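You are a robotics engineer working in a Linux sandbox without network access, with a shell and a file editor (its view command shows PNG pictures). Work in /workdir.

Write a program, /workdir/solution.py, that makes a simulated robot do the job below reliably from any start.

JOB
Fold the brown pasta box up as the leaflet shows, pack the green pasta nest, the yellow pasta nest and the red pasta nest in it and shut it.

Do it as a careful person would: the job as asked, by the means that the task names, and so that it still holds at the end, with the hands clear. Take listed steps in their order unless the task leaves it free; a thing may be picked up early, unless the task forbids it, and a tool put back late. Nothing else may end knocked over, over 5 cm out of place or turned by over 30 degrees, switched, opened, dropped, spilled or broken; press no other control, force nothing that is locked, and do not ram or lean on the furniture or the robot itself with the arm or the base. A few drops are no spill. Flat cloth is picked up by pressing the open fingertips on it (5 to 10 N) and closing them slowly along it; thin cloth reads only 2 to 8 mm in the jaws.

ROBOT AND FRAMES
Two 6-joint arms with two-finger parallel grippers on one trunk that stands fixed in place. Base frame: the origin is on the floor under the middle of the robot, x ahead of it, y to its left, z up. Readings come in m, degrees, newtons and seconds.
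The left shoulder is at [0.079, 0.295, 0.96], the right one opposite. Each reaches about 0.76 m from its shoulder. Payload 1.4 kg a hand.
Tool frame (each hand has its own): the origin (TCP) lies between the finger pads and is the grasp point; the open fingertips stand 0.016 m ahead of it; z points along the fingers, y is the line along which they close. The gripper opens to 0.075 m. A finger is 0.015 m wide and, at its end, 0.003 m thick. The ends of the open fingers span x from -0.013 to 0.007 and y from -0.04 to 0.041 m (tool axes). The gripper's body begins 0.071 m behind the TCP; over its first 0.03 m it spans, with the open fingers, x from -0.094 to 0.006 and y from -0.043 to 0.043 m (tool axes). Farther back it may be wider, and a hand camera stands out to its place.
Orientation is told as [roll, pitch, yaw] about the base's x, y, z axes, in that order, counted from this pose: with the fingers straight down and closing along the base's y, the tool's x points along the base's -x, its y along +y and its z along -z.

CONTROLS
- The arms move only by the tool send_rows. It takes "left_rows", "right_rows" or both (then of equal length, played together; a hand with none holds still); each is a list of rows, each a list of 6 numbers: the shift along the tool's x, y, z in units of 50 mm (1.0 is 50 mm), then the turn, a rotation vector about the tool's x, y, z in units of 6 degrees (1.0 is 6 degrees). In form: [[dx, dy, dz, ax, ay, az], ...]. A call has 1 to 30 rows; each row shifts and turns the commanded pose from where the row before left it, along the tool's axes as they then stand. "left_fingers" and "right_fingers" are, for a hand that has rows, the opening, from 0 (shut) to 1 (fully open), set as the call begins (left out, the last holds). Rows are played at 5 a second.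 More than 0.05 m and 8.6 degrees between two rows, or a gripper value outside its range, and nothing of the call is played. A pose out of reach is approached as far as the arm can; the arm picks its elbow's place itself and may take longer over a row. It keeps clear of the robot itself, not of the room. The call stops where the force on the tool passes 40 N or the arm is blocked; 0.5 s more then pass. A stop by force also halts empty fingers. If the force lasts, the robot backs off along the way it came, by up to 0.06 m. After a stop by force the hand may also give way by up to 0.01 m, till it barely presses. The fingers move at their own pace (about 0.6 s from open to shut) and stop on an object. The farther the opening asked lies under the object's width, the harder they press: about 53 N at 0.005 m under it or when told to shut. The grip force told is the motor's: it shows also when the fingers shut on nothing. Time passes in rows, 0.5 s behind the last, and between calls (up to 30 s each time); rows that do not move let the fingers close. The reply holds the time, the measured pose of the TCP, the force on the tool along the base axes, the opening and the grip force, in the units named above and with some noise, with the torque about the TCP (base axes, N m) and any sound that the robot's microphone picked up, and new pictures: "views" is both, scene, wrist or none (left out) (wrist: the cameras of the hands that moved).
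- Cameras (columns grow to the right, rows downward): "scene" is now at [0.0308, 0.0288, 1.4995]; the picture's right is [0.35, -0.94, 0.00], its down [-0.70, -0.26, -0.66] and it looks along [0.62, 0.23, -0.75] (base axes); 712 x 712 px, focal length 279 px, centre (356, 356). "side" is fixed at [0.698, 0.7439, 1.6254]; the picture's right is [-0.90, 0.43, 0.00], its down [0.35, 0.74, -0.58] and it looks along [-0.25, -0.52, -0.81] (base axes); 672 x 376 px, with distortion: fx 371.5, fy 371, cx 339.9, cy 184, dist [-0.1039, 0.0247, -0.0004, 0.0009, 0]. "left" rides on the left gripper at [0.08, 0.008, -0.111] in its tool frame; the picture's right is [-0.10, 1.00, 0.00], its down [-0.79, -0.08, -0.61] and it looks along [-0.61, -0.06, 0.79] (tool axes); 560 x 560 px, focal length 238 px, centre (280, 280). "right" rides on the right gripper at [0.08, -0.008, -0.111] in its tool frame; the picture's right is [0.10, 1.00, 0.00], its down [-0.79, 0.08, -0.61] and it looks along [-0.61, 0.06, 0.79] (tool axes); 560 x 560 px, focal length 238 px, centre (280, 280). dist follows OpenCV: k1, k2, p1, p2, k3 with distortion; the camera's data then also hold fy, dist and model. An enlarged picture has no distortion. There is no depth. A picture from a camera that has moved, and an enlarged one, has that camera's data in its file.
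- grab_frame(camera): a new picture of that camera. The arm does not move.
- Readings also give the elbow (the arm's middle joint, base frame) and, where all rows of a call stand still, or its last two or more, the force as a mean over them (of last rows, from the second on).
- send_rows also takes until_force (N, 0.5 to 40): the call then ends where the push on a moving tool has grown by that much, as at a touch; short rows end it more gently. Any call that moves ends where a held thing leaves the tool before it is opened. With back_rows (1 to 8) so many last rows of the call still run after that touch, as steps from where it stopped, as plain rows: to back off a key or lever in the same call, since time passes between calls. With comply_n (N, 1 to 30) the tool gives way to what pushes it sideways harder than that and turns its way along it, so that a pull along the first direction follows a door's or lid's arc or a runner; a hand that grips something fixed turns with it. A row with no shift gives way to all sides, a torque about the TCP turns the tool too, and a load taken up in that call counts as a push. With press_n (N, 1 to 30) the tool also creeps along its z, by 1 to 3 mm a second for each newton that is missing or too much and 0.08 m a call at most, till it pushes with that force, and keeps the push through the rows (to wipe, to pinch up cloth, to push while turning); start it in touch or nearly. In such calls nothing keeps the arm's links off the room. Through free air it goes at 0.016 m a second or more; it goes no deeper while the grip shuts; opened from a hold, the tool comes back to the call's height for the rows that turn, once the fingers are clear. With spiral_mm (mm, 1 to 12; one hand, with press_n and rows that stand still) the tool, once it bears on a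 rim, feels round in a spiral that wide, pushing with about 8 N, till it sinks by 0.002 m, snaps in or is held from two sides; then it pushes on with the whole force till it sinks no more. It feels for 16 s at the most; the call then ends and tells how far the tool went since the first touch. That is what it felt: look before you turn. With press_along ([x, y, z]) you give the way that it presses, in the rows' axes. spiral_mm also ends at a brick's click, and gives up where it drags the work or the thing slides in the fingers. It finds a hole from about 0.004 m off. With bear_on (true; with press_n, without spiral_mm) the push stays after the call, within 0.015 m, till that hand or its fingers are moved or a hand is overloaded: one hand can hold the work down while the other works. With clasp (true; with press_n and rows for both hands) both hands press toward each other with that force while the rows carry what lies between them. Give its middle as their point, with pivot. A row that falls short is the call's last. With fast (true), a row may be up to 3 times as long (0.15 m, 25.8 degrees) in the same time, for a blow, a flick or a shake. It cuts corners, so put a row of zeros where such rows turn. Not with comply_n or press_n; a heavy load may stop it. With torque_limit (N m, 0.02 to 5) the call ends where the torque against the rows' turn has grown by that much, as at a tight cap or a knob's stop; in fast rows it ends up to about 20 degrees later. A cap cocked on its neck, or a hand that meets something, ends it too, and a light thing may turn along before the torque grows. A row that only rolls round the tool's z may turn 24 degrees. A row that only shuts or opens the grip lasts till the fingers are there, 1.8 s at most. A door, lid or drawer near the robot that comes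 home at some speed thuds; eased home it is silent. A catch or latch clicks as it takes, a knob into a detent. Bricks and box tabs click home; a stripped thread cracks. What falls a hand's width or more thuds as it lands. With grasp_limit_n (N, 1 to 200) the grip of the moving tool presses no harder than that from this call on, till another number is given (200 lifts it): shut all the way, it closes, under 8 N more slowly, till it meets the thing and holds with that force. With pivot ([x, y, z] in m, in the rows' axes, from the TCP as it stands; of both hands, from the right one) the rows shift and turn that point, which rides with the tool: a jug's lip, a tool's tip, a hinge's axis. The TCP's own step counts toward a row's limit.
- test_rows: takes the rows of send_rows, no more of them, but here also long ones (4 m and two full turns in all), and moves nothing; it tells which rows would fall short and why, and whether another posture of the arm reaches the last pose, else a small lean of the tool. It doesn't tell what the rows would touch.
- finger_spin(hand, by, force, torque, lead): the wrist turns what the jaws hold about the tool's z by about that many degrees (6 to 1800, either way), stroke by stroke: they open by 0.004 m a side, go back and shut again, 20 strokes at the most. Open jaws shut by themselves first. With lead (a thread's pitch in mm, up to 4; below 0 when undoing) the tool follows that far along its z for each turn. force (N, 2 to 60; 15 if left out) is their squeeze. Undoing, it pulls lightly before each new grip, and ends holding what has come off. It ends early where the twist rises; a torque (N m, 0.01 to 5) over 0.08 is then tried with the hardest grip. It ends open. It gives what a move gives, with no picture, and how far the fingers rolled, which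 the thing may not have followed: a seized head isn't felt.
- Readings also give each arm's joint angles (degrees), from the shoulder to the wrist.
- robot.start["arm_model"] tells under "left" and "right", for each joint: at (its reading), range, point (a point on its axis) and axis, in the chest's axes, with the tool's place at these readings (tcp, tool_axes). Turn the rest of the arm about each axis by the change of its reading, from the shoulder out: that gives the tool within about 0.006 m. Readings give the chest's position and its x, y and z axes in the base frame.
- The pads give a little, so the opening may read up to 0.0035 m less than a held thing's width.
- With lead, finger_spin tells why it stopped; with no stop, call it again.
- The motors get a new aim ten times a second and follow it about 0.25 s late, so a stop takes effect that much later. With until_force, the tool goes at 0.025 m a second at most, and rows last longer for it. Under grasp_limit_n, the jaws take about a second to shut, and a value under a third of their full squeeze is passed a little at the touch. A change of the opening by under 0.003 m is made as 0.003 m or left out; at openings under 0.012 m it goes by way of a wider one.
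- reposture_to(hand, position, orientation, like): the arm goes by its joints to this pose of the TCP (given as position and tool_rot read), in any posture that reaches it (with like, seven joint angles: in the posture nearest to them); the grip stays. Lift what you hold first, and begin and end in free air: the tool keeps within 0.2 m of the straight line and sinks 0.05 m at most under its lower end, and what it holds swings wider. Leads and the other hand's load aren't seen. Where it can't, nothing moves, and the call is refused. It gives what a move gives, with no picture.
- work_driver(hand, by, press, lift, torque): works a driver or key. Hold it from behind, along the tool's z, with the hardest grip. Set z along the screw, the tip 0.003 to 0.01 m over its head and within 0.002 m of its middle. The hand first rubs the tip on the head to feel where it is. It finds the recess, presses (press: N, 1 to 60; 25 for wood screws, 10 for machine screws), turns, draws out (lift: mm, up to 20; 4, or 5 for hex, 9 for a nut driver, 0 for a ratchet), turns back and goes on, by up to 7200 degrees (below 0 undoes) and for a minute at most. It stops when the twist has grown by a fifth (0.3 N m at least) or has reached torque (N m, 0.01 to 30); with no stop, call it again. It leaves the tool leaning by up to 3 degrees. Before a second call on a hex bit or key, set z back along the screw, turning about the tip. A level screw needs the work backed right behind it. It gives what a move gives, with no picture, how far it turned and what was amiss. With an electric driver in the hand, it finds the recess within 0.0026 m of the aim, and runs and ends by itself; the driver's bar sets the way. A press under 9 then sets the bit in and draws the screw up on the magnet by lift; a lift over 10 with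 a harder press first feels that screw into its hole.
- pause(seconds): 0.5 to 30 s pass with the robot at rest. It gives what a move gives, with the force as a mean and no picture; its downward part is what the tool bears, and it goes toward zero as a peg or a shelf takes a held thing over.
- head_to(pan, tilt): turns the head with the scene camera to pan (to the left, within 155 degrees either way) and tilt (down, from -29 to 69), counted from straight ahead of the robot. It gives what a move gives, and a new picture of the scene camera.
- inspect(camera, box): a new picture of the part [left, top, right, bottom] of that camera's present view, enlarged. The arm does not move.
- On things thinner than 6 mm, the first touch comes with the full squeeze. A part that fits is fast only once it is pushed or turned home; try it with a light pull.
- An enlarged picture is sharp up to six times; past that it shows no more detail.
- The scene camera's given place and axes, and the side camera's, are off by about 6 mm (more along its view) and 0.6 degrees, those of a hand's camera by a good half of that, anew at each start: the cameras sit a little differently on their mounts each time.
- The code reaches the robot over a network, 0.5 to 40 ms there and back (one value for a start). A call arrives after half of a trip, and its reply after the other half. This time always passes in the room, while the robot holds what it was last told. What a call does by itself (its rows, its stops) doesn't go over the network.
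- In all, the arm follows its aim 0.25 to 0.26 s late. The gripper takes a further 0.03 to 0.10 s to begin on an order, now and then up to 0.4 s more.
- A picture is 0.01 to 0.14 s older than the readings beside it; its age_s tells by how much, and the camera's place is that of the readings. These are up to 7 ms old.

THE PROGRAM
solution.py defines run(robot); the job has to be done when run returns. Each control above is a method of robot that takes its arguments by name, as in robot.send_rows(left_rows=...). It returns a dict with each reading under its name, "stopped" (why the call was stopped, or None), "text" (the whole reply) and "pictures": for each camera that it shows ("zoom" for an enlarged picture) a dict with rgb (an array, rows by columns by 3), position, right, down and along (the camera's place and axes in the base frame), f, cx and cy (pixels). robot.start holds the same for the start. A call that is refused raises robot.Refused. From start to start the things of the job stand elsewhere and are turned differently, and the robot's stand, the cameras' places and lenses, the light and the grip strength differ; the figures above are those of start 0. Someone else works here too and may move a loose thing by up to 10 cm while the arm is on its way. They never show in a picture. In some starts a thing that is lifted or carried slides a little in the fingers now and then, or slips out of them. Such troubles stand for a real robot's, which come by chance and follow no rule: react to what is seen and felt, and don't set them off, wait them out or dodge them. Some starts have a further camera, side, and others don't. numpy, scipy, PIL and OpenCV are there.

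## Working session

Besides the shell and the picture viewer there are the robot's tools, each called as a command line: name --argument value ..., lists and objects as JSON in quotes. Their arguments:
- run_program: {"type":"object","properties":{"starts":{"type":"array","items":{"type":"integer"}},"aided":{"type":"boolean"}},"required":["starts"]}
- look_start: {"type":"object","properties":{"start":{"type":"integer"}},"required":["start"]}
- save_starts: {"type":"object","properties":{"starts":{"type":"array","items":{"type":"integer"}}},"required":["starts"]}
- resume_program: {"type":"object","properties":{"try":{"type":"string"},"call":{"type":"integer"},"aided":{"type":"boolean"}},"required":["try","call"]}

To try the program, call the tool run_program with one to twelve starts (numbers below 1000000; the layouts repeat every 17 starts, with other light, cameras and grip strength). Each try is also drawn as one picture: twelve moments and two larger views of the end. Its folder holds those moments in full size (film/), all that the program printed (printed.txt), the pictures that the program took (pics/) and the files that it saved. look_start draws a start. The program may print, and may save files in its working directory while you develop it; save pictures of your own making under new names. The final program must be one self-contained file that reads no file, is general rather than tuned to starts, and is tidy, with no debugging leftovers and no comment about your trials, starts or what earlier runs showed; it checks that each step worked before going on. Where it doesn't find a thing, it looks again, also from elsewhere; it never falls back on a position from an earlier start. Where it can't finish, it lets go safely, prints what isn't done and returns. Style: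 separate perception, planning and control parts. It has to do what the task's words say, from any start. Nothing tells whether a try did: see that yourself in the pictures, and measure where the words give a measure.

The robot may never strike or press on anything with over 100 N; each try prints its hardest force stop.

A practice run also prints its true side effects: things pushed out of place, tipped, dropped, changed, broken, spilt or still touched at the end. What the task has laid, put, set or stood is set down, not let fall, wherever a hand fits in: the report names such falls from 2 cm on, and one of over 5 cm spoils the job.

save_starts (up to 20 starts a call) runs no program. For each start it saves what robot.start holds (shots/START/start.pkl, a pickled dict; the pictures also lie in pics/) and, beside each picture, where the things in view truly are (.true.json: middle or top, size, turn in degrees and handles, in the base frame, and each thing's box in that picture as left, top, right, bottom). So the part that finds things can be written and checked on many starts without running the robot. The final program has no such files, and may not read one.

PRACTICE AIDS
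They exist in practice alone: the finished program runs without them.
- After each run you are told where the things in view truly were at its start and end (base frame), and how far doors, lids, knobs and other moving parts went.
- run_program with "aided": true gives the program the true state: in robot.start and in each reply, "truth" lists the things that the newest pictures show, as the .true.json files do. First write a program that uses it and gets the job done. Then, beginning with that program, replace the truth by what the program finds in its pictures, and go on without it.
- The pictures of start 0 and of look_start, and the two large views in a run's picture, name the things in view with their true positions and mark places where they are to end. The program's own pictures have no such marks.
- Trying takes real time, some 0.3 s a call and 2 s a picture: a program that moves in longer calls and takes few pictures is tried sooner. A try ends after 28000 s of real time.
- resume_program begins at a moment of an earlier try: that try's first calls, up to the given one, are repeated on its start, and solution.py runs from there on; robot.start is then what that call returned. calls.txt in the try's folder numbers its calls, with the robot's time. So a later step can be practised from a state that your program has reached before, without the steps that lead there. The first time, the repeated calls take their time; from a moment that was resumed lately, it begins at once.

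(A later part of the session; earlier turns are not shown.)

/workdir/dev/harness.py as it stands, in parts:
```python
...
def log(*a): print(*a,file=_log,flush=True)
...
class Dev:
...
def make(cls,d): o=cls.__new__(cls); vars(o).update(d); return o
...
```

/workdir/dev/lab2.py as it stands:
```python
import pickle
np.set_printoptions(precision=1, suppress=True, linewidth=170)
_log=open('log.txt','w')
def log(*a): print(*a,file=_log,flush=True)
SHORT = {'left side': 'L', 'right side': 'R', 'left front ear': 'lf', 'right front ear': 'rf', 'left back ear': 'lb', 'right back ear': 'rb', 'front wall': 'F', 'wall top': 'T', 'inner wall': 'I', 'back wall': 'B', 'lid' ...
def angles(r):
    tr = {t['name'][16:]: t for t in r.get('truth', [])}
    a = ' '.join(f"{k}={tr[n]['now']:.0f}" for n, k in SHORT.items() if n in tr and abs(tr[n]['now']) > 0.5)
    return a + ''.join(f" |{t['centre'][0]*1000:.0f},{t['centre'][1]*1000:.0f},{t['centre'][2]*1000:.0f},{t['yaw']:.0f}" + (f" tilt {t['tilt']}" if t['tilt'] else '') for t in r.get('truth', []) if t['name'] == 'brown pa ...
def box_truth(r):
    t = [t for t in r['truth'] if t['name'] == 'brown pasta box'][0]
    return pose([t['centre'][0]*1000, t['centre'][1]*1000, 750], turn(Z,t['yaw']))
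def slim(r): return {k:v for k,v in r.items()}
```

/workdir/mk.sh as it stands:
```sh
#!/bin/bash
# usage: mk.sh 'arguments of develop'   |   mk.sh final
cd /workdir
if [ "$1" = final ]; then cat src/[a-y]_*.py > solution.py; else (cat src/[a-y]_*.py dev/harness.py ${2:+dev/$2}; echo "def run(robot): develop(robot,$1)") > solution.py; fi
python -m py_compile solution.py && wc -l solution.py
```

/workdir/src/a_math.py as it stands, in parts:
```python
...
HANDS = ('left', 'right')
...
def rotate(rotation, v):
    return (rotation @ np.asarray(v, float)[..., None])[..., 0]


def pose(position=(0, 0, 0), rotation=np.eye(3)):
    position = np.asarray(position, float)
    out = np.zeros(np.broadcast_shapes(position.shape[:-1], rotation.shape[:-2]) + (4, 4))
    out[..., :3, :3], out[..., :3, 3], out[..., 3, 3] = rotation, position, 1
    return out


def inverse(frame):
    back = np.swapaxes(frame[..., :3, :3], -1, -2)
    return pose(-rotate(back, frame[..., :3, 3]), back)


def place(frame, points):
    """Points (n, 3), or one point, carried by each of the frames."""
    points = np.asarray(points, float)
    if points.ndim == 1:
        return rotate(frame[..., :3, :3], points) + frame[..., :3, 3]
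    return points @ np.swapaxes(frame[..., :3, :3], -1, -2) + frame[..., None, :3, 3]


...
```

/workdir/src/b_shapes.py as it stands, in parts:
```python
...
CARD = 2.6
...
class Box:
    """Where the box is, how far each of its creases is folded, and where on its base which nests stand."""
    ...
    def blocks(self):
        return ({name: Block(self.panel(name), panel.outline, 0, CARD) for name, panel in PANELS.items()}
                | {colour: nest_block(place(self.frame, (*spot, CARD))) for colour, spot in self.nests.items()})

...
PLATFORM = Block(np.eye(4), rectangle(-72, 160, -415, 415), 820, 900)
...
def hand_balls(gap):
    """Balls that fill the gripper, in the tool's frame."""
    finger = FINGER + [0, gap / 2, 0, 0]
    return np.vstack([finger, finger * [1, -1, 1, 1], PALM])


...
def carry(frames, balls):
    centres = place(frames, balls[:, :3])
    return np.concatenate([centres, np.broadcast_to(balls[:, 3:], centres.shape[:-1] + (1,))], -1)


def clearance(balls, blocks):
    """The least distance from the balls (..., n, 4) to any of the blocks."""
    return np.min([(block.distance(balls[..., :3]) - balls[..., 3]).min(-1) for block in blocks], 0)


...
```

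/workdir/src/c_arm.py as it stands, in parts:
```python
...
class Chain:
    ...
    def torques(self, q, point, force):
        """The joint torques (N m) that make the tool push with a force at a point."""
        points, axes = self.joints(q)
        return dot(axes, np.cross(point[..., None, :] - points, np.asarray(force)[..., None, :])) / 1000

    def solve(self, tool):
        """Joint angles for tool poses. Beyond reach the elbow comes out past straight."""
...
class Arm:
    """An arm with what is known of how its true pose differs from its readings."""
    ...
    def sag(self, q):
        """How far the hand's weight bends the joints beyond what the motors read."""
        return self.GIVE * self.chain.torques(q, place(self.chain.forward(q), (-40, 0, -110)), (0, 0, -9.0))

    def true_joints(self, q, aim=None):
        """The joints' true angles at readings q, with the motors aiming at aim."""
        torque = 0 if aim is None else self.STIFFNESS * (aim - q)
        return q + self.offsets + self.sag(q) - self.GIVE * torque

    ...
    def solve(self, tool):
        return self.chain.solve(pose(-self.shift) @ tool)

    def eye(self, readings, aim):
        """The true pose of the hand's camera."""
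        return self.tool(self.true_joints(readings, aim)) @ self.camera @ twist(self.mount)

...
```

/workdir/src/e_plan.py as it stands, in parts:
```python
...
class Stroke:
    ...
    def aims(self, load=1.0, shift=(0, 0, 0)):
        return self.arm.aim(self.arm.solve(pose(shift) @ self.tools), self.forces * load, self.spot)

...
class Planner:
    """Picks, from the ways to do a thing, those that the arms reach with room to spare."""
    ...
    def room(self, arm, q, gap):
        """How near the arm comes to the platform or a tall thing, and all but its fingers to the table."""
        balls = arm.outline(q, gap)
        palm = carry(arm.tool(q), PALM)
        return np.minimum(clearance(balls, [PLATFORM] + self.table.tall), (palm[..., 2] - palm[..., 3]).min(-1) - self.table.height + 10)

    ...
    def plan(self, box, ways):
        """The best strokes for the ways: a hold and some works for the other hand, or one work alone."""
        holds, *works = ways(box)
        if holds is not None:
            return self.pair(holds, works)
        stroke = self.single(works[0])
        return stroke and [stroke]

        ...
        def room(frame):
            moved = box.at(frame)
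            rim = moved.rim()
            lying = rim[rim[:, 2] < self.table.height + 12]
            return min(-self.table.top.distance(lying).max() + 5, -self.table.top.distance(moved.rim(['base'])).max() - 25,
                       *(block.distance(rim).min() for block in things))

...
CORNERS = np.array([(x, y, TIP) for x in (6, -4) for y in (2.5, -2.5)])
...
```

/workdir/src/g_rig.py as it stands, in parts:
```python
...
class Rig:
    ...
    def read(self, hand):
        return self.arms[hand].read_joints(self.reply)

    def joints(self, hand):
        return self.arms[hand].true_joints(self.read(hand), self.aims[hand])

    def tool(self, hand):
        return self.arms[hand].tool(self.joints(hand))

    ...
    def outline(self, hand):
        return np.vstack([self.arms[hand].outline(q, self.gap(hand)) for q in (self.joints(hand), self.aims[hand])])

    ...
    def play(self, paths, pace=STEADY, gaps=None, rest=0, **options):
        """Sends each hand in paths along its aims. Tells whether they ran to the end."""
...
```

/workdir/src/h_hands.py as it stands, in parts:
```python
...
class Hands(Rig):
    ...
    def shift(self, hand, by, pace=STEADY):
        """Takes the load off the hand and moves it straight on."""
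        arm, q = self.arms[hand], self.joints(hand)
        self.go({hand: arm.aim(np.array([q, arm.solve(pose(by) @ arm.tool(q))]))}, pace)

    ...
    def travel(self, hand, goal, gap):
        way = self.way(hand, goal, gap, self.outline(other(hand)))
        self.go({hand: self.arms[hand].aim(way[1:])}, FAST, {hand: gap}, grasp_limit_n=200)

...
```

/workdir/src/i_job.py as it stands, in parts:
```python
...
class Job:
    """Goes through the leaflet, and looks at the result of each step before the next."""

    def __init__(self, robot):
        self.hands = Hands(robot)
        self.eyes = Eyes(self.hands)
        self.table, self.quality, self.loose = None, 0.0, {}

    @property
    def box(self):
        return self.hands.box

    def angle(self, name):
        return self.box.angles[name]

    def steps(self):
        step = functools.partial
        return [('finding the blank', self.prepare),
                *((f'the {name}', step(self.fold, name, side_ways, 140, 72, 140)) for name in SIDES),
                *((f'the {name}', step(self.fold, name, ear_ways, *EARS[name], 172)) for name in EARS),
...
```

```bash
cd /workdir && sed -n 1,149p src/d_vision.py; sed -n 1,24p src/d_x_calib.py; df -h /tmp /workdir | cat; grep -E 'DONE|TROUBLE' runs/055*/log.txt; ls -la --time-style=full-iso runs/055_start9/ck | head -8 | awk '{print $7,$9}' | cut -c1-8,19-;  ls -la --time-style=full-iso runs/055_start9/solution.py
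```

```text
# ======================================================================================
# Perception: edges in a picture
# ======================================================================================

WAYS = 12


def edge_maps(rgb):
    """For each of some directions, how clearly an edge runs that way at each pixel (0 to 1)."""
    logs = np.log(rgb.astype('f4') + 12)
    channels = np.dstack([logs @ np.array(mix, 'f4') for mix in ((0.4, 0.5, 0.1), (-0.7, 1.7, -1.0))])
    v, u = np.mgrid[-8:9, -8:9]
    slopes = []
    for angle in np.arange(WAYS) * 180 / WAYS:
        along, across = u * cosd(angle) + v * sind(angle), v * cosd(angle) - u * sind(angle)
        slopes.append(cv2.filter2D(channels, -1, across * np.exp(-along ** 2 / 24 - across ** 2 / 2.4), borderType=cv2.BORDER_REPLICATE))
    slopes = np.square(slopes)
    grain = np.median(slopes[:, ::8, ::8][:, logs[::8, ::8, 0] > 4.6], (0, 1)) + 1e-4
    energy = slopes @ (1 / grain).astype('f4')
    return energy / (cv2.dilate(energy.max(0), np.ones((5, 5))) + 40)


class View:
    """A picture, the pose of its camera and what of it the robot hides."""

    def __init__(self, picture, frame, balls):
        self.rgb, self.frame = picture['rgb'], frame
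        self.f, self.centre = picture['f'], np.array([picture['cx'], picture['cy']]) - 0.5
        self.open = np.zeros(self.rgb.shape[:2], 'u1')
        self.open[4:-4, 4:-4] = 1
        depths = (balls[:, :3] - frame[:3, 3]) @ frame[:3, 2]
        for ball, depth in zip(balls[depths > 2 * balls[:, 3]], depths[depths > 2 * balls[:, 3]]):
            radius = self.f * ball[3] * np.linalg.norm(ball[:3] - frame[:3, 3]) / depth ** 2
            cv2.circle(self.open, self.project(ball[:3]).round().astype(int).tolist(), int(radius) + 5, 0, -1)
        self._spread = {}

    def edges(self):
        return edge_maps(self.rgb)

    def project(self, points):
        local = (points - self.frame[:3, 3]) @ self.frame[:3, :3]
        return self.f * local[..., :2] / np.maximum(local[..., 2:], 1) + self.centre

    def rates(self, points):
        """How the points' pixels move as the points move: (n, 2, 3)."""
        local = (points - self.frame[:3, 3]) @ self.frame[:3, :3]
        depth = np.maximum(local[:, 2], 1)[:, None, None]
        return self.f / depth * (self.frame[:3, :2].T - local[:, :2, None] / depth * self.frame[:3, 2])

    def cells(self, pixels):
        """Row and column of each pixel, those outside the picture at its border."""
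        return tuple(np.clip(pixels[..., i] + 0.5, 0, self.open.shape[1 - i] - 1).astype(int) for i in (1, 0))

    def shows(self, points):
        return (self.open[self.cells(self.project(points))] > 0) & ~PLATFORM.hides(self.frame[:3, 3], points)

    def evidence(self, slack):
        """For each direction and pixel, what speaks for (above 0) or against an edge within slack pixels."""
        if slack not in self._spread:
            disc = cv2.getStructuringElement(cv2.MORPH_ELLIPSE, (2 * slack + 1,) * 2)
            spread = np.array([cv2.GaussianBlur(cv2.dilate(edges, disc), (0, 0), 0.3 + slack / 2) for edges in self.edges])
            self._spread[slack] = (spread - 0.7 * spread.mean(0) - 0.15) * self.open
        return self._spread[slack]

    def support(self, starts, ends, slack):
        """The evidence for short pieces of edge, by their length in pixels."""
        starts, ends = self.project(starts), self.project(ends)
        runs = ends - starts
        lengths = np.minimum(np.hypot(runs[..., 0], runs[..., 1]), 12)
        return self.evidence(slack)[(way_of(runs), *self.cells((starts + ends) / 2))] * lengths


def way_of(runs):
    return np.round(np.arctan2(runs[..., 1], runs[..., 0]) * (WAYS / np.pi)).astype(int) % WAYS


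# ======================================================================================
# Perception: the box
# ======================================================================================

NAMES = list(PANELS)


def family(name):
    """A panel and all that hangs on it."""
    return [name] + [member for child, panel in PANELS.items() if panel.parent == name for member in family(child)]


class Outline:
    """Short pieces of the blank's cut edges and creases."""

    STEP = 6.0

    def __init__(self):
        flat, rows = Box(np.eye(4)).blocks(), []
        slots = [rectangle(x, x + 34, -72.5, -68)[::-1] for x in (-67, 33)]
        for index, (name, panel) in enumerate(PANELS.items()):
            children = [flat[child] for child in PANELS if PANELS[child].parent == name]
            for ring in [panel.outline] + slots * (name == 'base'):
                for a, b in zip(np.array(ring), np.roll(ring, -1, 0)):
                    count = max(1, round(np.linalg.norm(b - a) / self.STEP))
                    run = np.r_[b - a, 0] / count
                    for middle in np.r_[a, CARD / 2] + run * (np.arange(count)[:, None] + 0.5):
                        crease = panel.parent is not None and flat[panel.parent].distance(middle) < 0.1
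                        if name == 'inner wall' and middle[1] < -177 and 33 < abs(middle[0]) < 67:
                            middle[1] -= 3
                        if all(child.distance(middle) > 0.1 for child in children):
                            for face in (-1,) if crease else (1,) if ring is not panel.outline else (-1, 1):
                                rows.append([index, crease, *middle + face * (CARD / 2 + 0.1) * Z + 0.1 * unit(np.cross(run, Z)), *run])
        rows = np.array(rows)
        self.panels, self.creases, self.middles, self.runs = rows[:, 0].astype(int), rows[:, 1] > 0, rows[:, 2:5], rows[:, 5:]
        self.carried = np.array([[member in family(name) for name in NAMES] for member in NAMES])

    def placed(self, box):
        """The middles of all pieces, and half their runs."""
        frames = np.array([box.panel(name) for name in NAMES])[self.panels]
        return rotate(frames[:, :3, :3], self.middles) + frames[:, :3, 3], rotate(frames[:, :3, :3], self.runs) / 2

    def seen(self, view, box):
        """The pieces that are in sight: their panels, their middles and half their runs."""
        middles, halves = self.placed(box)
        sharp = np.array([box.angles[name] > 20 for name in NAMES])[self.panels]
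        keep = np.flatnonzero((sharp | ~self.creases) & view.shows(middles))
        for block in box.blocks().values():
            keep = keep[~block.hides(view.frame[:3, 3], middles[keep])]
        return self.panels[keep], middles[keep], halves[keep]


OUTLINE = Outline()


def likeness(view, box, slack=1):
    """How well the picture bears the box out."""
    _, middles, halves = OUTLINE.seen(view, box)
    return view.support(middles - halves, middles + halves, slack).sum()


def agreement(view, box, names=NAMES):
    """The mean evidence along the edges of the named panels, and how many pixels of them are in sight."""
    panels, middles, halves = OUTLINE.seen(view, box)
    mine = np.isin(panels, [NAMES.index(name) for name in names])
    starts, ends = (middles - halves)[mine], (middles + halves)[mine]
    length = np.minimum(np.linalg.norm(view.project(ends) - view.project(starts), axis=1), 12).sum()
    return view.support(starts, ends, 1).sum() / (length + 20), length




# ======================================================================================
# Perception: how the arms and cameras truly stand
# ======================================================================================

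def level(frame, height=None):
    """The frame set flat on the table."""
    position = frame[:3, 3] if height is None else (*frame[:2, 3], height)
    return pose(position, pointing(Z, frame[:3, 0]))


class Sighting:
    """The flat blank as one camera saw it. A hand's camera comes with the joints' readings and aims."""

    def __init__(self, view, arm=None, readings=None, aims=None):
        self.view, self.arm, self.readings, self.aims = view, arm, readings, aims
        self.relative = self.whitener = self.quality = None

    def fit(self, boxes, loose, widths):
        """Fits the blank from each first guess and keeps the best."""
        fits = [refine(self.view, box, loose, some) for box in boxes for some in widths]
        box, information = max(fits, key=lambda fit: likeness(self.view, fit[0]))
        self.relative, self.quality = inverse(self.view.frame) @ box.frame, agreement(self.view, box)[0]
Filesystem      Size  Used Avail Use% Mounted on
/dev/vda        252G  2.7G   79G   4% /
/dev/vda        252G  2.7G   79G   4% /
runs/055_start0/log.txt:TROUBLE it does not stay folded
runs/055_start14/log.txt:TROUBLE it does not stay folded
runs/055_start3/log.txt:TROUBLE it does not stay folded
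runs/055_start9/log.txt:TROUBLE it does not stay folded
 
05:53:32 .
05:53:59 ..
05:43:51 106.pkl
05:44:56 122.pkl
05:45:19 131.pkl
05:45:44 138.pkl
05:46:12 145.pkl
-rw-r--r-- 1 agent agent 111428 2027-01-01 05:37:31.020072906 +0000 runs/055_start9/solution.py
```

```bash
cd /workdir && python - <<'E'
s=open('src/d_vision.py').read()
s=s.replace("""        self._spread = {}

    @functools.cached_property
    def edges(self):""","""
    @property
    @functools.lru_cache(1)
    def edges(self):""")
s=s.replace("""    def evidence(self, slack):""","""    @functools.lru_cache(3)
    def evidence(self, slack):""")
s=s.replace("""        if slack not in self._spread:
            disc = cv2.getStructuringElement(cv2.MORPH_ELLIPSE, (2 * slack + 1,) * 2)
            spread = np.array([cv2.GaussianBlur(cv2.dilate(edges, disc), (0, 0), 0.3 + slack / 2) for edges in self.edges])
            self._spread[slack] = (spread - 0.7 * spread.mean(0) - 0.15) * self.open
        return self._spread[slack]
""","""        disc = cv2.getStructuringElement(cv2.MORPH_ELLIPSE, (2 * slack + 1,) * 2)
        spread = np.array([cv2.GaussianBlur(cv2.dilate(edges, disc), (0, 0), 0.3 + slack / 2) for edges in self.edges])
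        return (spread - 0.7 * spread.mean(0) - 0.15) * self.open
""")
open('src/d_vision.py','w').write(s)
E
grep -A10 'HOLD left 1 ' runs/057_start0/log.txt | cut -c1-70;  grep -A10 'HOLD right 1 ' runs/057_start0/log.txt | cut -c1-70; cat /tmp/load.py | head
```

```text
HOLD left 1 0,29,-96
     . 53 l 31,-28,5 F-0,0,-3 R7 || 
     . 54 l 31,-28,4 F-0,0,-8 R12 || 
     . 55 l 31,-28,5 F-0,0,-18 R22 || 
     . 56 l 31,-26,5 F3,-2,-17 R19 || 
     . 57 l 31,-28,4 F-3,3,-17 R21 || 
     . 58 l 31,-27,4 F2,4,-17 R23 || 
     . 59 l 30,-28,5 F-3,-2,-19 R22 || 
     . 60 l 31,-26,5 F-0,1,-23 R26 || 
     . 61 l 31,-28,4 F-0,0,-10 R11 || 
     . 62 l 31,-26,22 F-2,-0,3 R3 || 
HOLD right 1 0,64,-77
     . 142 r -34,-30,-2 F1,1,-2 R6 || 
     . 143 r -34,-28,-2 F-1,-1,-7 R7 || 
     . 144 r -33,-27,-1 F-1,-0,-16 R17 || 
     . 145 r -33,-30,-1 F3,-2,-18 R16 || 
     . 146 r -33,-28,-1 F-4,3,-17 R19 || 
     . 147 r -33,-27,-1 F3,3,-17 R17 || 
     . 148 r -33,-29,-1 F-4,-2,-18 R18 || 
     . 149 r -33,-27,-1 F-1,-0,-24 R24 || 
     . 150 r -34,-27,-2 F-1,-1,-8 R6 || 
     . 151 r -33,-28,16 F-1,-0,0 R7 || 
import pickle,time,os,glob,sys
os.chdir('/tmp')
for f in sorted(glob.glob('/workdir/src/[a-y]_*.py'))+['/workdir/dev/lab2.py']: exec(compile(open(f).read(),f,'exec'))
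import json
def V(*a): return np.array(a,float)
START=pickle.load(open('/workdir/shots/9/start.pkl','rb'))
```

```bash
mkdir -p /tmp/w && cd /tmp/w && cat > f1.py <<'E'
exec(open('/tmp/load.py').read())
np.set_printoptions(precision=1,suppress=True,linewidth=170)
for S in (0,12,3):
    d=f'/workdir/runs/057_start{S}'; tr=pickle.load(open(d+'/trace.pkl','rb')); ck=pickle.load(open(sorted(glob.glob(d+'/ck/*'),key=lambda p:int(os.path.basename(p)[:-4]))[0],'rb'))
    for h in HANDS:
        a=Arm(ck['start'],h); a.offsets,a.shift,a.mount=ck['arms'][h]; z0=ck['box'][0][2,3]
        rows=[t for t in tr if t['tag'] and t['tag'][1]==h and t['tag'][3][2]<-5]
        q=np.array([t[h][0] for t in rows]); aim=np.array([t[h][1] for t in rows]); spot=np.array([t[h][4] for t in rows]); n=np.array([t['tag'][2] for t in rows])
        F=np.array([t['tag'][3] for t in rows],float); tau=a.STIFFNESS*(aim-q); grav=-a.sag(q)/a.GIVE
        fr=np.array([inverse(t['frame']) for t in rows])
        def tips(give,back,off,tau=tau):
            tot=tau+grav
            T=a.tool(q+a.offsets+off+a.sag(q)-give/1000*tau-np.radians(back)*(np.tanh(tot/0.1)-np.tanh(grav/0.1)))
            p=T[:,:3,3]+rotate(T[:,:3,:3],spot); return rotate(fr[:,:3,:3],p)+fr[:,:3,3]*[1,1,0]-[0,0,z0+CARD]
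        def res(p,zfree):
            m=np.array([p[n==k].mean(0) for k in n]); 
            if not zfree: m[:,2]=0
            return (p-m)*[0.5,0.5,1]
        G=a.GIVE*1000; p=tips(G,np.zeros(6),0)
        print(S,h,'offs',np.degrees(a.offsets),'z by hold',np.array([p[n==k,2].mean() for k in np.unique(n)]),'within',res(p,1).std(0)*[2,2,1])
        r=least_squares(lambda x:np.r_[res(tips(x,np.zeros(6),0),1).ravel(),(x-G)/4],G,loss='soft_l1'); print('   give',r.x,'within',res(tips(r.x,np.zeros(6),0),1).std(0)*[2,2,1])
        r=least_squares(lambda x:np.r_[res(tips(x[:6],x[6:],0),1).ravel(),(x[:6]-G)/4,x[6:]*2],np.r_[G,np.zeros(6)],loss='soft_l1'); p=tips(r.x[:6],r.x[6:],0); print('   +back',r.x[:6],np.round(r.x[6:],2).tolist(),'within',res(p,1).std(0)*[2,2,1],'z',np.array([p[n==k,2].mean() for k in np.unique(n)]))
E
python f1.py
```

```text
0 left offs [-1.3 -0.7  0.6 -0.9 -2.3  1.2] z by hold [0.9 2.1 1.3 0.4 1.2 0.8 0.7 1.5] within [0.8 0.8 0.6]
   give [ 2.   1.2  1.7  6.7  7.  10. ] within [0.8 0.7 0.5]
   +back [ 1.7  1.2  1.2  5.7  7.1 10. ] [0.02, -0.02, 0.06, 0.12, 0.12, -0.07] within [0.7 0.6 0.6] z [1.3 2.7 1.6 0.9 1.6 1.1 1.1 1.7]
0 right offs [ 0.9  0.5  0.2 -1.7  3.   1.9] z by hold [-1.4 -3.7 -1.1  1.  -1.8 -1.5 -2.7 -0.4] within [0.9 1.1 1.3]
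   give [2.2 1.1 1.1 9.4 6.9 9.8] within [0.8 1.  1.3]
   +back [1.9 1.5 1.2 8.3 7.3 9.8] [0.03, -0.08, -0.03, 0.08, 0.13, 0.01] within [0.8 0.9 1.2] z [-0.6 -2.4 -0.1  2.6 -0.9 -0.  -1.7  0.8]
12 left offs [-0.2  0.2  0.   6.9  1.9 -1.5] z by hold [-0.3 -0.7 -1.2 -1.2 -1.1 -0.7 -0.3  1.2] within [0.7 0.8 0.4]
   give [ 1.9  1.5  0.7  5.4  5.7 10. ] within [0.7 0.7 0.4]
   +back [1.5 1.6 0.7 4.2 5.7 9.9] [0.02, -0.03, 0.0, 0.11, 0.12, 0.09] within [0.7 0.6 0.4] z [ 0.4 -0.2 -0.6 -0.5 -0.7 -0.1  0.1  2.2]
12 right offs [ 0.5  0.  -0.1 -0.5  1.  -0.5] z by hold [ 0.4 -0.1  1.6  0.8  0.8  0.5  0.5 -1.5] within [1.  0.6 1.4]
   give [ 1.9  1.5  1.6 11.1  4.1  9.8] within [0.9 0.6 1.2]
   +back [ 1.7  1.7  2.1 11.   4.   9.7] [0.03, -0.06, -0.07, 0.0, 0.12, 0.02] within [0.9 0.6 1.1] z [2.6 1.2 3.4 2.7 2.6 2.8 2.2 1.3]
3 left offs [-0.4  0.2  0.8 -2.3 -0.3  0.4] z by hold [-0.6 -0.  -1.4 -2.1 -1.4 -1.8 -1.  -1.3] within [0.9 0.7 0.6]
   give [2.4 1.2 1.1 8.4 6.5 9.9] within [0.9 0.6 0.6]
   +back [1.3 1.7 1.1 7.7 6.4 9.9] [0.07, -0.07, 0.01, 0.07, 0.12, -0.12] within [0.8 0.6 0.5] z [ 0.3  0.9 -0.6 -0.8 -0.4 -0.7 -0.3 -0.3]
3 right offs [-0.2  0.2 -0.2 -3.4 -0.4 -5.2] z by hold [2.2 1.1 1.3 4.  1.4 1.  0.8 1.7] within [0.9 1.1 1.9]
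   give [ 1.8  1.1  1.  14.4  7.2  9.9] within [0.9 0.9 1.5]
   +back [ 1.5  1.2  0.6 13.5  6.8  9.9] [0.02, -0.2, 0.14, -0.05, 0.21, 0.05] within [0.9 0.9 1.4] z [ 1.3 -1.2 -0.1  3.2 -0.2 -1.5 -0.6  0.2]
```

```bash
cd /tmp/w && cat > f2.py <<'E'
exec(open('/tmp/load.py').read())
np.set_printoptions(precision=1,suppress=True,linewidth=170)
for S,h in ((3,'right'),(0,'right')):
    d=f'/workdir/runs/057_start{S}'; tr=pickle.load(open(d+'/trace.pkl','rb')); ck=pickle.load(open(sorted(glob.glob(d+'/ck/*'),key=lambda p:int(os.path.basename(p)[:-4]))[0],'rb'))
    a=Arm(ck['start'],h); a.offsets,a.shift,a.mount=ck['arms'][h]; z0=ck['box'][0][2,3]
    out=[]
    for n in range(8):
        rows=[t for t in tr if t['tag'] and t['tag'][1]==h and t['tag'][2]==n]
        q=np.array([t[h][0] for t in rows]); aim=np.array([t[h][1] for t in rows]); spot=rows[0][h][4]
        T=a.tool(a.true_joints(q,aim)); z=place(T,spot)[:,2]-z0-CARD; low=place(T,CORNERS)[...,2].min(1)-z0-CARD
        print(S,n,'z',z,'low',low[[2,7]]); out.append((z[1:].std(),rows,q,aim,z,T))
    _,rows,q,aim,z,T=max(out,key=lambda o:o[0]); print('q',np.degrees(q[0]),'toolz',T[0,:3,2],'grav',-a.sag(q[0])/a.GIVE)
    for t,qq,aa,zz in zip(rows,q,aim,z): print(t['tag'][3],'tau',a.STIFFNESS*(aa-qq),'dq',np.degrees(qq-q[0]),'z %.1f'%zz,'R',t[h][2])
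E
python f2.py
```

```text
3 0 z [ 1.5  2.2  3.3  3.5  2.1  3.   2.2 -1.   2.2] low [ 3.1 -1.1]
3 1 z [ 1.2  2.1  1.8  2.6  1.1  2.6  1.1 -4.3  1.5] low [ 1.8 -4.3]
3 2 z [ 2.   2.6  0.8  3.4  0.1  3.4  0.  -3.1  2.8] low [ 0.7 -3.2]
3 3 z [3.3 4.2 5.4 5.3 4.  5.3 3.7 0.3 4.1] low [5.3 0.1]
3 4 z [0.7 0.8 2.  1.8 2.  1.8 1.9 0.3 1. ] low [1.9 0.1]
3 5 z [ 1.6  1.9  0.9  1.7  0.3  3.   1.  -3.8  2.6] low [ 0.9 -3.8]
3 6 z [ 0.9  2.   0.6  3.3 -2.   3.4  0.2 -3.5  2.5] low [ 0.6 -3.5]
3 7 z [ 1.   3.   2.5  3.7  0.9  3.7  0.5 -3.5  2.5] low [ 2.5 -3.5]
q [ 47.5  56.   79.6   9.1 101.4  63.2] toolz [ 0.6  0.3 -0.8] grav [-0.  -4.6 -2.6 -0.7  0.1  0. ]
(0, 0, -3) tau [ 0.5  4.1 -2.   0.4  0.   0. ] dq [0. 0. 0. 0. 0. 0.] z 0.9 R [-3.3, -5.0, 7.0]
(0, 0, -8) tau [ 0.5  6.6  0.5  1.2  0.1 -0.1] dq [-0.   0.3 -0.  -0.1 -0.  -0.1] z 2.0 R [-6.8, -6.1, 15.5]
(0, 0, -16) tau [ 0.4 12.3 -2.1  2.9  0.1 -0.2] dq [ 0.   0.3  1.2 -1.1  0.  -0.4] z 0.6 R [-6.1, -7.0, 26.2]
(4, 0, -16) tau [-1.3 10.9  1.4  2.   0.7 -0.2] dq [-0.1  0.5  0.3 -0.6  0.2 -0.4] z 3.3 R [-10.8, -6.1, 25.5]
(-4, 0, -16) tau [ 1.9 10.3  3.2  3.1 -0.3 -0.2] dq [ 0.2  0.9  0.4  0.2 -0.7 -0.5] z -2.0 R [-4.4, -7.2, 25.4]
(0, 4, -16) tau [ 1.3 10.8  1.3  2.  -0.3 -0.1] dq [ 0.3  0.5  0.3 -0.7 -0.4 -0.1] z 3.4 R [-5.2, -8.1, 26.2]
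(0, -4, -16) tau [-0.7 11.8  0.7  3.5  0.7 -0.4] dq [-0.2  0.6  0.9 -0.6 -0.  -0.4] z 0.2 R [-5.7, -3.8, 25.4]
(0, 0, -22) tau [ 0.5 13.   1.8  3.7  0.2 -0.4] dq [-0.   1.1  0.9 -0.7 -0.1 -0.4] z -3.5 R [-6.7, -7.5, 30.2]
(0, 0, -8) tau [ 0.5  6.7 -0.8  1.5  0.2 -0.1] dq [ 0.   0.2  0.2 -0.8 -0.3 -0.1] z 2.5 R [-4.9, -6.1, 13.2]
0 0 z [-1.3 -0.7  0.1 -0.1 -1.7  0.2 -1.8 -6.7 -0.7] low [ 0.1 -6.7]
0 1 z [-4.2 -4.3 -3.6 -3.8 -3.5 -3.6 -3.3 -3.3 -4.5] low [-3.6 -3.4]
0 2 z [-1.  -0.6 -0.4  0.3 -0.8  0.2 -1.3 -6.1 -0.4] low [-0.4 -6.1]
0 3 z [ 0.1  0.6  1.4  1.4  1.8  1.6  1.1 -0.6  0.2] low [ 1.3 -0.8]
0 4 z [-1.8 -1.4 -0.9 -0.9 -2.1 -1.1 -2.4 -3.4 -2.1] low [-0.9 -3.4]
0 5 z [-2.3 -1.7 -0.7 -1.3 -0.  -0.8 -1.2 -4.6 -1.3] low [-0.8 -4.7]
0 6 z [-3.2 -2.8 -2.4 -2.5 -2.3 -2.4 -2.7 -4.1 -2.8] low [-2.4 -4.1]
0 7 z [-0.   0.1  0.3  0.8 -0.5  0.7 -0.8 -4.2  0.4] low [ 0.3 -4.2]
q [ 57.7  59.3  66.7  26.4  86.2 -47.8] toolz [ 0.2  0.4 -0.9] grav [-0.  -4.7 -2.6 -0.5 -0.  -0. ]
(0, 0, -3) tau [ 0.3  2.1  0.4 -0.  -0.   0. ] dq [0. 0. 0. 0. 0. 0.] z -1.3 R [-4.0, -7.4, 4.6]
(0, 0, -8) tau [-0.3  5.2  1.4  0.6 -0.3  0.1] dq [ 0.1  0.1  0.2 -0.1  0.3 -0. ] z -0.7 R [-2.5, -1.5, 12.1]
(0, 0, -16) tau [-0.   9.2  5.2  1.3 -0.5  0.2] dq [0.1 0.5 0.1 0.1 0.3 0.1] z 0.1 R [-3.9, -2.7, 25.0]
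(4, 0, -16) tau [-2.   8.7  4.3  0.8  0.1  0. ] dq [-0.1  0.4  0.1 -0.1  0.5  0.1] z -0.1 R [-6.7, -1.1, 25.5]
(-4, 0, -16) tau [ 0.9  8.8  6.4  1.7 -1.1  0.4] dq [0.4 0.6 0.1 0.7 0.1 0.1] z -1.7 R [-2.3, -4.5, 24.5]
(0, 4, -16) tau [ 0.5  8.3  4.7  0.4 -1.   0.2] dq [ 0.3  0.5 -0.1 -0.   0.2  0.2] z 0.2 R [-2.0, -3.5, 23.9]
(0, -4, -16) tau [-2.  10.6  2.8  2.3 -0.2  0.3] dq [ 0.1  0.4  0.9 -0.1  0.7  0. ] z -1.8 R [-5.0, 0.6, 25.4]
(0, 0, -22) tau [-0.5 10.3  5.7  1.9 -0.8  0.3] dq [0.2 1.1 0.5 0.2 0.4 0.1] z -6.7 R [-3.7, -1.1, 28.0]
(0, 0, -8) tau [-0.4  5.5  0.2  0.7 -0.4  0.1] dq [ 0.1  0.1  0.5 -0.6  0.6  0.1] z -0.7 R [-0.9, 0.6, 13.3]
```

```bash
cd /tmp/w && cat > ck.py <<'E'
import os,glob,pickle,sys
os.chdir('/tmp/w')
for f in sorted(glob.glob('/workdir/src/[a-y]_*.py'))+['/workdir/dev/harness.py']: exec(compile(open(f).read(),f,'exec'))
def V(*a): return np.array(a,float)
def loadck(path):
    c=pickle.load(open(path,'rb')); arms={h:Arm(c['start'],h) for h in HANDS}
    for n,a in arms.items(): a.offsets,a.shift,a.mount=c['arms'][n]
    t=c['table']; table=make(Table,dict(height=t[0],top=make(Block,t[1]),tall=[make(Block,b) for b in t[2]],low=[make(Block,b) for b in t[3]]))
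    return Planner(arms,table,list(c['job']['loose'].values())),Box(*c['box']),c
E
cat > f3.py <<'E'
exec(open('/tmp/w/ck.py').read())
for n in (246,263):
    pl,box,c=loadck(f'/workdir/runs/055_start9/ck/{n}.pkl'); k=pl.plan(box,front_ways)[0]; a=k.arm
    T=inverse(box.frame)@k.tools[0]; print(n,'tip',place(T,k.spot),'z',T[:3,2],'x',T[:3,0],'spot',k.spot,'q',np.degrees(k.joints[0]),'aim-q',np.degrees(k.aims()[0]-a.aim(k.joints[0])),'tau',a.chain.torques(k.joints[0],k.points[0],-24*Z))
    balls=carry(k.tools[0],hand_balls(0)); print({nm:round(clearance(balls,[b]),1) for nm,b in box.blocks().items() if clearance(balls,[b])<40})
    print('room',pl.room(a,k.joints[:1],0),'platform',clearance(a.outline(k.joints[0],0),[PLATFORM]),clearance(a.outline(k.aims()[0],0),[PLATFORM]))
    J=a.chain.torques(k.joints[0],k.points[0],np.eye(3)); C=J@np.diag(1/a.STIFFNESS+a.GIVE)@J.T*1000; w,v=np.linalg.eigh(C); print('stiff N/mm',np.round(1/w,2).tolist(),'Kzz',np.linalg.inv(C)[2,2])
E
python f3.py
```

```text
246 tip [-0.  30.   2.6] z [-0.1 -0.5 -0.9] x [ 0.8  0.4 -0.3] spot [ 6.  -2.5 16. ] q [ 34.4  27.8 127.7  -2.1  77.9 -67.7] aim-q [ 0.   2.3  1.5  7.7 -0.5  2.1] tau [ 0.   8.9  6.   2.2 -0.1  0.3]
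{'base': np.float64(0.7), 'back wall': np.float64(38.3), 'right side': np.float64(35.9), 'right back ear': np.float64(33.9), 'left side': np.float64(34.4), 'left back ear': np.float64(18.8)}
room [68.5] platform 82.01680028061082 80.1879164939428
stiff N/mm [3.33, 0.34, 0.17] Kzz 2.697888835895513
263 tip [ 0.  30.   2.6] z [ 0.3 -0.3 -0.9] x [-0.9 -0.1 -0.3] spot [ 6.   2.5 16. ] q [ 33.9  28.3 126.4   0.6 105.7  75.5] aim-q [ 0.   2.3  1.5  7.6 -0.3 -2.1] tau [ 0.   9.   6.   2.2 -0.  -0.4]
{'base': np.float64(0.7), 'back wall': np.float64(39.4), 'right side': np.float64(39.6), 'right back ear': np.float64(10.9), 'left side': np.float64(28.1), 'left back ear': np.float64(22.0)}
room [68.5] platform 81.63210089736504 55.27387926626851
stiff N/mm [3.18, 0.34, 0.17] Kzz 2.595932195644561
```

```bash
cd /tmp/w && for s in 0 12 3; do python - <<E
import re,numpy as np
L=open('/workdir/runs/057_start$s/log.txt').read().split('\n'); i=next(k for k,l in enumerate(L) if 'LOOK' in l)
w=[];h=[]
for l in L[i:]:
    m=re.findall(r'([lr]) \S+ F(\S+) R(\d+)',l)
    if len(m)==2: w.append(int(m[0][2])); h.append(int(m[1][2]))
print('work',np.percentile(w,[50,90,100]),'hold',np.percentile(h,[50,90,100]))
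h=[int(x) for l in L[:i] for x in re.findall(r'F\S+,-2\d R(\d+)',l)]; print('  holds at 22:',h)
E
done; grep -B4 -m3 NUDGE /workdir/runs/057_start12/log.txt | cut -c1-120 | tail -10; grep -B5 'NUDGE r l lean -14 tilt 0 spin -90' /workdir/runs/057_start12/log.txt | cut -c1-120;  grep -B5 'NUDGE l r lean -7 tilt 12 spin 90' /workdir/runs/057_start0/log.txt | cut -c1-120
```

```text
work [10. 19. 26.] hold [25. 30. 32.]
  holds at 22: [23, 25, 24, 29, 26, 27, 23, 28, 27, 26, 29, 23, 25, 26, 29, 26, 29, 24, 21, 17, 20, 26, 27, 23, 27, 27, 29]
work [14.5 20.  23. ] hold [25. 27. 31.]
  holds at 22: [24, 22, 26, 25, 24, 26, 20, 20, 18, 20, 15, 23, 28, 29, 26, 28, 30, 19, 25, 29, 28, 25, 24, 26, 25, 26, 28, 28, 29, 32]
work [11.  13.4 14. ] hold [25.  25.8 26. ]
  holds at 22: [27, 25, 27, 27, 26, 27, 26, 22, 25, 24, 29, 30, 33, 24, 23, 21, 20, 24, 27, 20, 19, 22, 20, 20, 27, 30]
     . 230 r -144,-2,1 F20,2,-9 R22 | l 19,47,1 F-10,-1,-17 R27 || 
     . 231 r -143,-3,6 F20,2,-2 R16 | l 18,47,1 F-10,-1,-16 R27 || L=7
     . 232 r -150,-1,8 F0,-0,1 R5 | l 20,46,1 F1,-2,-19 R24 || L=1
NUDGE l r lean -14 tilt 24 spin 90 lead -4,2 low -4,2 sink 0.5 -> 7.4 rest 0.9
--
     . 235 r -142,-1,-0 F9,1,-5 R6 || 
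     . 236 r -146,-3,0 F19,1,-8 R20 | l 19,46,0 F-10,-1,-16 R26 || 
     . 237 r -145,-3,7 F19,1,-1 R15 | l 19,46,0 F-10,-1,-16 R26 || L=9
     . 238 r -150,-2,7 F0,-0,3 R6 | l 20,45,1 F1,-2,-19 R20 || 
NUDGE l r lean -14 tilt 0 spin 90 lead 6,2 low 6,2 sink -0.2 -> 8.8 rest 0.0
     . 319 l 146,-2,-2 F2,-1,-8 R9 || 
     . 320 l 142,-3,-2 F-10,-0,-5 R10 || 
     . 321 l 140,-5,-2 F-18,-0,-9 R16 | r -21,-4,3 F13,1,-22 R31 || 
     . 322 l 140,-4,1 F-20,1,3 R15 | r -21,-4,4 F13,1,-22 R30 || R=3
     . 323 l 148,-3,8 F1,-0,-1 R2 | r -21,-3,1 F-2,1,-19 R27 || R=1
NUDGE r l lean -14 tilt 0 spin -90 lead 6,-2 low 6,-2 sink -2.5 -> 3.2 rest 0.7
     . 261 r -147,-5,-2 F0,2,-9 R9 || 
     . 262 r -139,-3,-1 F10,2,-7 R4 || 
     . 263 r -141,-4,-1 F21,2,-10 R23 | l 19,44,4 F-11,2,-21 R29 || 
     . 264 r -67,-5,17 F3,1,0 R2 | l 19,45,4 F-11,2,-20 R27 || @433,175,45
     . 265 r -143,-3,7 F1,1,-2 R7 | l 20,44,4 F1,1,-21 R25 || 
NUDGE l r lean -7 tilt 12 spin 90 lead -4,2 low -4,2 sink -2.3 -> 0.0 rest 0.0
```

```bash
cd /workdir && cat > dev/x3.py <<'E'
def extra(j):
    import resource; log('rss',resource.getrusage(0).ru_maxrss//1000,'cpu',time.process_time())
    h=j.hands; a=h.arms['left']
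    for qd,spot in (([34.4,27.8,127.7,-2.1,77.9,-67.7],[6,-2.5,16]),([33.9,28.3,126.4,0.6,105.7,75.5],[6,2.5,16])):
        T=a.tool(np.radians(qd)); T=pose((j.box.frame[2,3]+CARD-place(T,spot)[2])*Z)@T; q=a.solve(T); Dev.spots['left']=np.array(spot)
        h.travel('left',a.solve(pose(10*Z)@T),0)
        for f in (0,4,8,12,16,20,24):
            ok=h.play({'left':a.aim(q,-f*Z,spot)},8)
            log(f,'tau',a.STIFFNESS*(h.aims['left']-h.read('left')),'dq',np.degrees(h.joints('left')-q),h.reply['left_contact_force'],h.reply['left_torque'],h.reply['left_joint angles'])
            if not ok: break
        h.shift('left',30*Z)
E
./mk.sh 'truth=True,last=0,extra=extra' x3.py
```

```text
2194 solution.py
```

run_program --starts '[9,26]' --aided true

```text
start 9: the program ran to its end; ended at 103 s after 57 calls; force stops 0; side effects: none; picture: runs/058_start9/film.png
truly, at the start (base frame, m): brown pasta box middle [0.392, 0.069, 0.751], turned 45.0 degrees; green pasta nest middle [0.655, -0.325, 0.771], turned 47.0 degrees; brown pasta box inside top [0.391, 0.07, 0.753], turned 45.0 degrees; yellow pasta nest middle [0.589, -0.264, 0.771], turned 97.0 degrees; red pasta nest middle [0.523, -0.202, 0.771], turned 147.0 degrees; brown pasta box left back ear middle [0.24, 0.058, 0.751], turned to 0.0 degrees (shut 90.0, open 0.0); brown pasta box left side middle [0.31, -0.013, 0.751], turned to 0.0 degrees (shut 90.0, open 0.0); brown pasta box back wall middle [0.321, 0.14, 0.751], turned to -0.0 degrees (shut 90.0, open 0.0); brown pasta box left lid wing middle [0.177, 0.135, 0.751], turned to 0.0 degrees (shut 90.0, open 0.0); brown pasta box lid middle [0.253, 0.208, 0.751], turned to 0.0 degrees (shut 90.0, open 0.0); brown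 pasta box left front ear middle [0.383, -0.085, 0.751], turned to -0.0 degrees (shut 90.0, open 0.0); brown pasta box front wall middle [0.464, -0.002, 0.751], turned to -0.0 degrees (shut 90.0, open 0.0); pasta board middle [0.589, -0.264, 0.754], turned 47.0 degrees; brown pasta box right back ear middle [0.403, 0.221, 0.751], turned to 0.0 degrees (shut 90.0, open 0.0); brown pasta box wall top middle [0.483, -0.022, 0.751], turned to -0.0 degrees (shut 90.0, open 0.0); brown pasta box lid flap middle [0.189, 0.272, 0.751], turned to 0.0 degrees (shut 90.0, open 0.0)
truly, at the end (base frame, m): brown pasta box middle [0.393, 0.069, 0.752], turned 45.0 degrees; green pasta nest middle [0.655, -0.325, 0.771], turned 47.0 degrees; brown pasta box inside top [0.391, 0.07, 0.753], turned 45.0 degrees; yellow pasta nest middle [0.589, -0.264, 0.771], turned 97.0 degrees; red pasta nest middle [0.523, -0.202, 0.771], turned 147.0 degrees; brown pasta box back wall middle [0.321, 0.14, 0.752], turned to 0.0 degrees (shut 90.0, open 0.0); brown pasta box left side middle [0.311, -0.013, 0.752], turned to 0.0 degrees (shut 90.0, open 0.0); brown pasta box right side middle [0.474, 0.15, 0.752], turned to 0.0 degrees (shut 90.0, open 0.0); brown pasta box front wall middle [0.464, -0.003, 0.752], turned to 0.0 degrees (shut 90.0, open 0.0); brown pasta box left back ear middle [0.24, 0.058, 0.752], turned to 0.0 degrees (shut 90.0, open 0.0); brown pasta box right back ear middle [0.403, 0.221, 0.752], turned to 0.0 degrees (shut 90.0, open 0.0); brown pasta box wall top middle [0.483, -0.022, 0.752], turned to -0.0 degrees (shut 90.0, open 0.0); brown pasta box lid middle [0.254, 0.207, 0.752], turned to -0.0 degrees (shut 90.0, open 0.0); brown pasta box left front ear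 middle [0.383, -0.085, 0.752], turned to -0.0 degrees (shut 90.0, open 0.0); brown pasta box right front ear middle [0.547, 0.078, 0.752], turned to -0.0 degrees (shut 90.0, open 0.0); brown pasta box inner wall middle [0.502, -0.041, 0.751], turned to -0.0 degrees (shut 90.0, open 0.0)
truly, parts that move: brown pasta box left back ear turns from 90 (shut) to 0 (open) degrees: 0 at the start, 0 to 0 on the way, 0 at the end; brown pasta box left side turns from 90 (shut) to 0 (open) degrees: 0 at the start, 0 to 0 on the way, 0 at the end; brown pasta box back wall turns from 90 (shut) to 0 (open) degrees: -0 at the start, -0 to -0 on the way, 0 at the end; brown pasta box left lid wing turns from 90 (shut) to 0 (open) degrees: 0 at the start, 0 to 0 on the way, 0 at the end; brown pasta box lid turns from 90 (shut) to 0 (open) degrees: 0 at the start, 0 to 0 on the way, -0 at the end; brown pasta box left front ear turns from 90 (shut) to 0 (open) degrees: -0 at the start, -0 to -0 on the way, -0 at the end; brown pasta box front wall turns from 90 (shut) to 0 (open) degrees: -0 at the start, -0 to -0 on the way, 0 at the end; brown pasta box right back ear turns from 90 (shut) to 0 (open) degrees: 0 at the start, 0 to 0 on the way, 0 at the end

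start 26: the program ran to its end; ended at 109 s after 58 calls; force stops 0; side effects: none; picture: runs/058_start26/film.png
truly, at the start (base frame, m): brown pasta box middle [0.392, 0.069, 0.751], turned 45.0 degrees; green pasta nest middle [0.655, -0.325, 0.771], turned 47.0 degrees; brown pasta box inside top [0.391, 0.07, 0.753], turned 45.0 degrees; yellow pasta nest middle [0.589, -0.264, 0.771], turned 97.0 degrees; red pasta nest middle [0.523, -0.202, 0.771], turned 147.0 degrees; brown pasta box left back ear middle [0.24, 0.058, 0.751], turned to 0.0 degrees (shut 90.0, open 0.0); brown pasta box left side middle [0.31, -0.013, 0.751], turned to 0.0 degrees (shut 90.0, open 0.0); brown pasta box back wall middle [0.321, 0.14, 0.751], turned to -0.0 degrees (shut 90.0, open 0.0); brown pasta box left lid wing middle [0.177, 0.135, 0.751], turned to 0.0 degrees (shut 90.0, open 0.0); brown pasta box lid middle [0.253, 0.208, 0.751], turned to 0.0 degrees (shut 90.0, open 0.0); brown pasta box left front ear middle [0.383, -0.085, 0.751], turned to -0.0 degrees (shut 90.0, open 0.0); brown pasta box front wall middle [0.464, -0.002, 0.751], turned to -0.0 degrees (shut 90.0, open 0.0); brown pasta box right back ear middle [0.403, 0.221, 0.751], turned to 0.0 degrees (shut 90.0, open 0.0); brown pasta box wall top middle [0.483, -0.022, 0.751], turned to -0.0 degrees (shut 90.0, open 0.0); brown pasta box lid flap middle [0.189, 0.272, 0.751], turned to 0.0 degrees (shut 90.0, open 0.0); brown pasta box right side middle [0.474, 0.151, 0.751], turned to 0.0 degrees (shut 90.0, open 0.0)
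truly, at the end (base frame, m): brown pasta box middle [0.392, 0.069, 0.752], turned 45.0 degrees; green pasta nest middle [0.655, -0.325, 0.771], turned 47.0 degrees; brown pasta box inside top [0.391, 0.07, 0.753], turned 45.0 degrees; yellow pasta nest middle [0.589, -0.264, 0.771], turned 97.0 degrees; red pasta nest middle [0.523, -0.202, 0.771], turned 147.0 degrees; brown pasta box back wall middle [0.321, 0.14, 0.752], turned to -0.0 degrees (shut 90.0, open 0.0); brown pasta box left side middle [0.311, -0.013, 0.752], turned to 0.0 degrees (shut 90.0, open 0.0); brown pasta box right side middle [0.474, 0.15, 0.752], turned to 0.0 degrees (shut 90.0, open 0.0); brown pasta box front wall middle [0.464, -0.003, 0.752], turned to 0.0 degrees (shut 90.0, open 0.0); brown pasta box left back ear middle [0.24, 0.058, 0.752], turned to 0.0 degrees (shut 90.0, open 0.0); brown pasta box right back ear middle [0.403, 0.221, 0.752], turned to 0.0 degrees (shut 90.0, open 0.0); brown pasta box wall top middle [0.483, -0.022, 0.752], turned to -0.0 degrees (shut 90.0, open 0.0); brown pasta box lid middle [0.254, 0.208, 0.751], turned to -0.0 degrees (shut 90.0, open 0.0); brown pasta box left front ear middle [0.383, -0.085, 0.752], turned to 0.0 degrees (shut 90.0, open 0.0); brown pasta box right front ear middle [0.547, 0.078, 0.752], turned to 0.0 degrees (shut 90.0, open 0.0); brown pasta box inner wall middle [0.502, -0.041, 0.752], turned to -0.0 degrees (shut 90.0, open 0.0)
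truly, parts that move: brown pasta box left back ear turns from 90 (shut) to 0 (open) degrees: 0 at the start, 0 to 0 on the way, 0 at the end; brown pasta box left side turns from 90 (shut) to 0 (open) degrees: 0 at the start, 0 to 0 on the way, 0 at the end; brown pasta box back wall turns from 90 (shut) to 0 (open) degrees: -0 at the start, -0 to -0 on the way, -0 at the end; brown pasta box left lid wing turns from 90 (shut) to 0 (open) degrees: 0 at the start, 0 to 0 on the way, 0 at the end; brown pasta box lid turns from 90 (shut) to 0 (open) degrees: 0 at the start, 0 to 0 on the way, -0 at the end; brown pasta box left front ear turns from 90 (shut) to 0 (open) degrees: -0 at the start, -0 to -0 on the way, 0 at the end; brown pasta box front wall turns from 90 (shut) to 0 (open) degrees: -0 at the start, -0 to -0 on the way, 0 at the end; brown pasta box right back ear turns from 90 (shut) to 0 (open) degrees: 0 at the start, 0 to 0 on the way, 0 at the end
```

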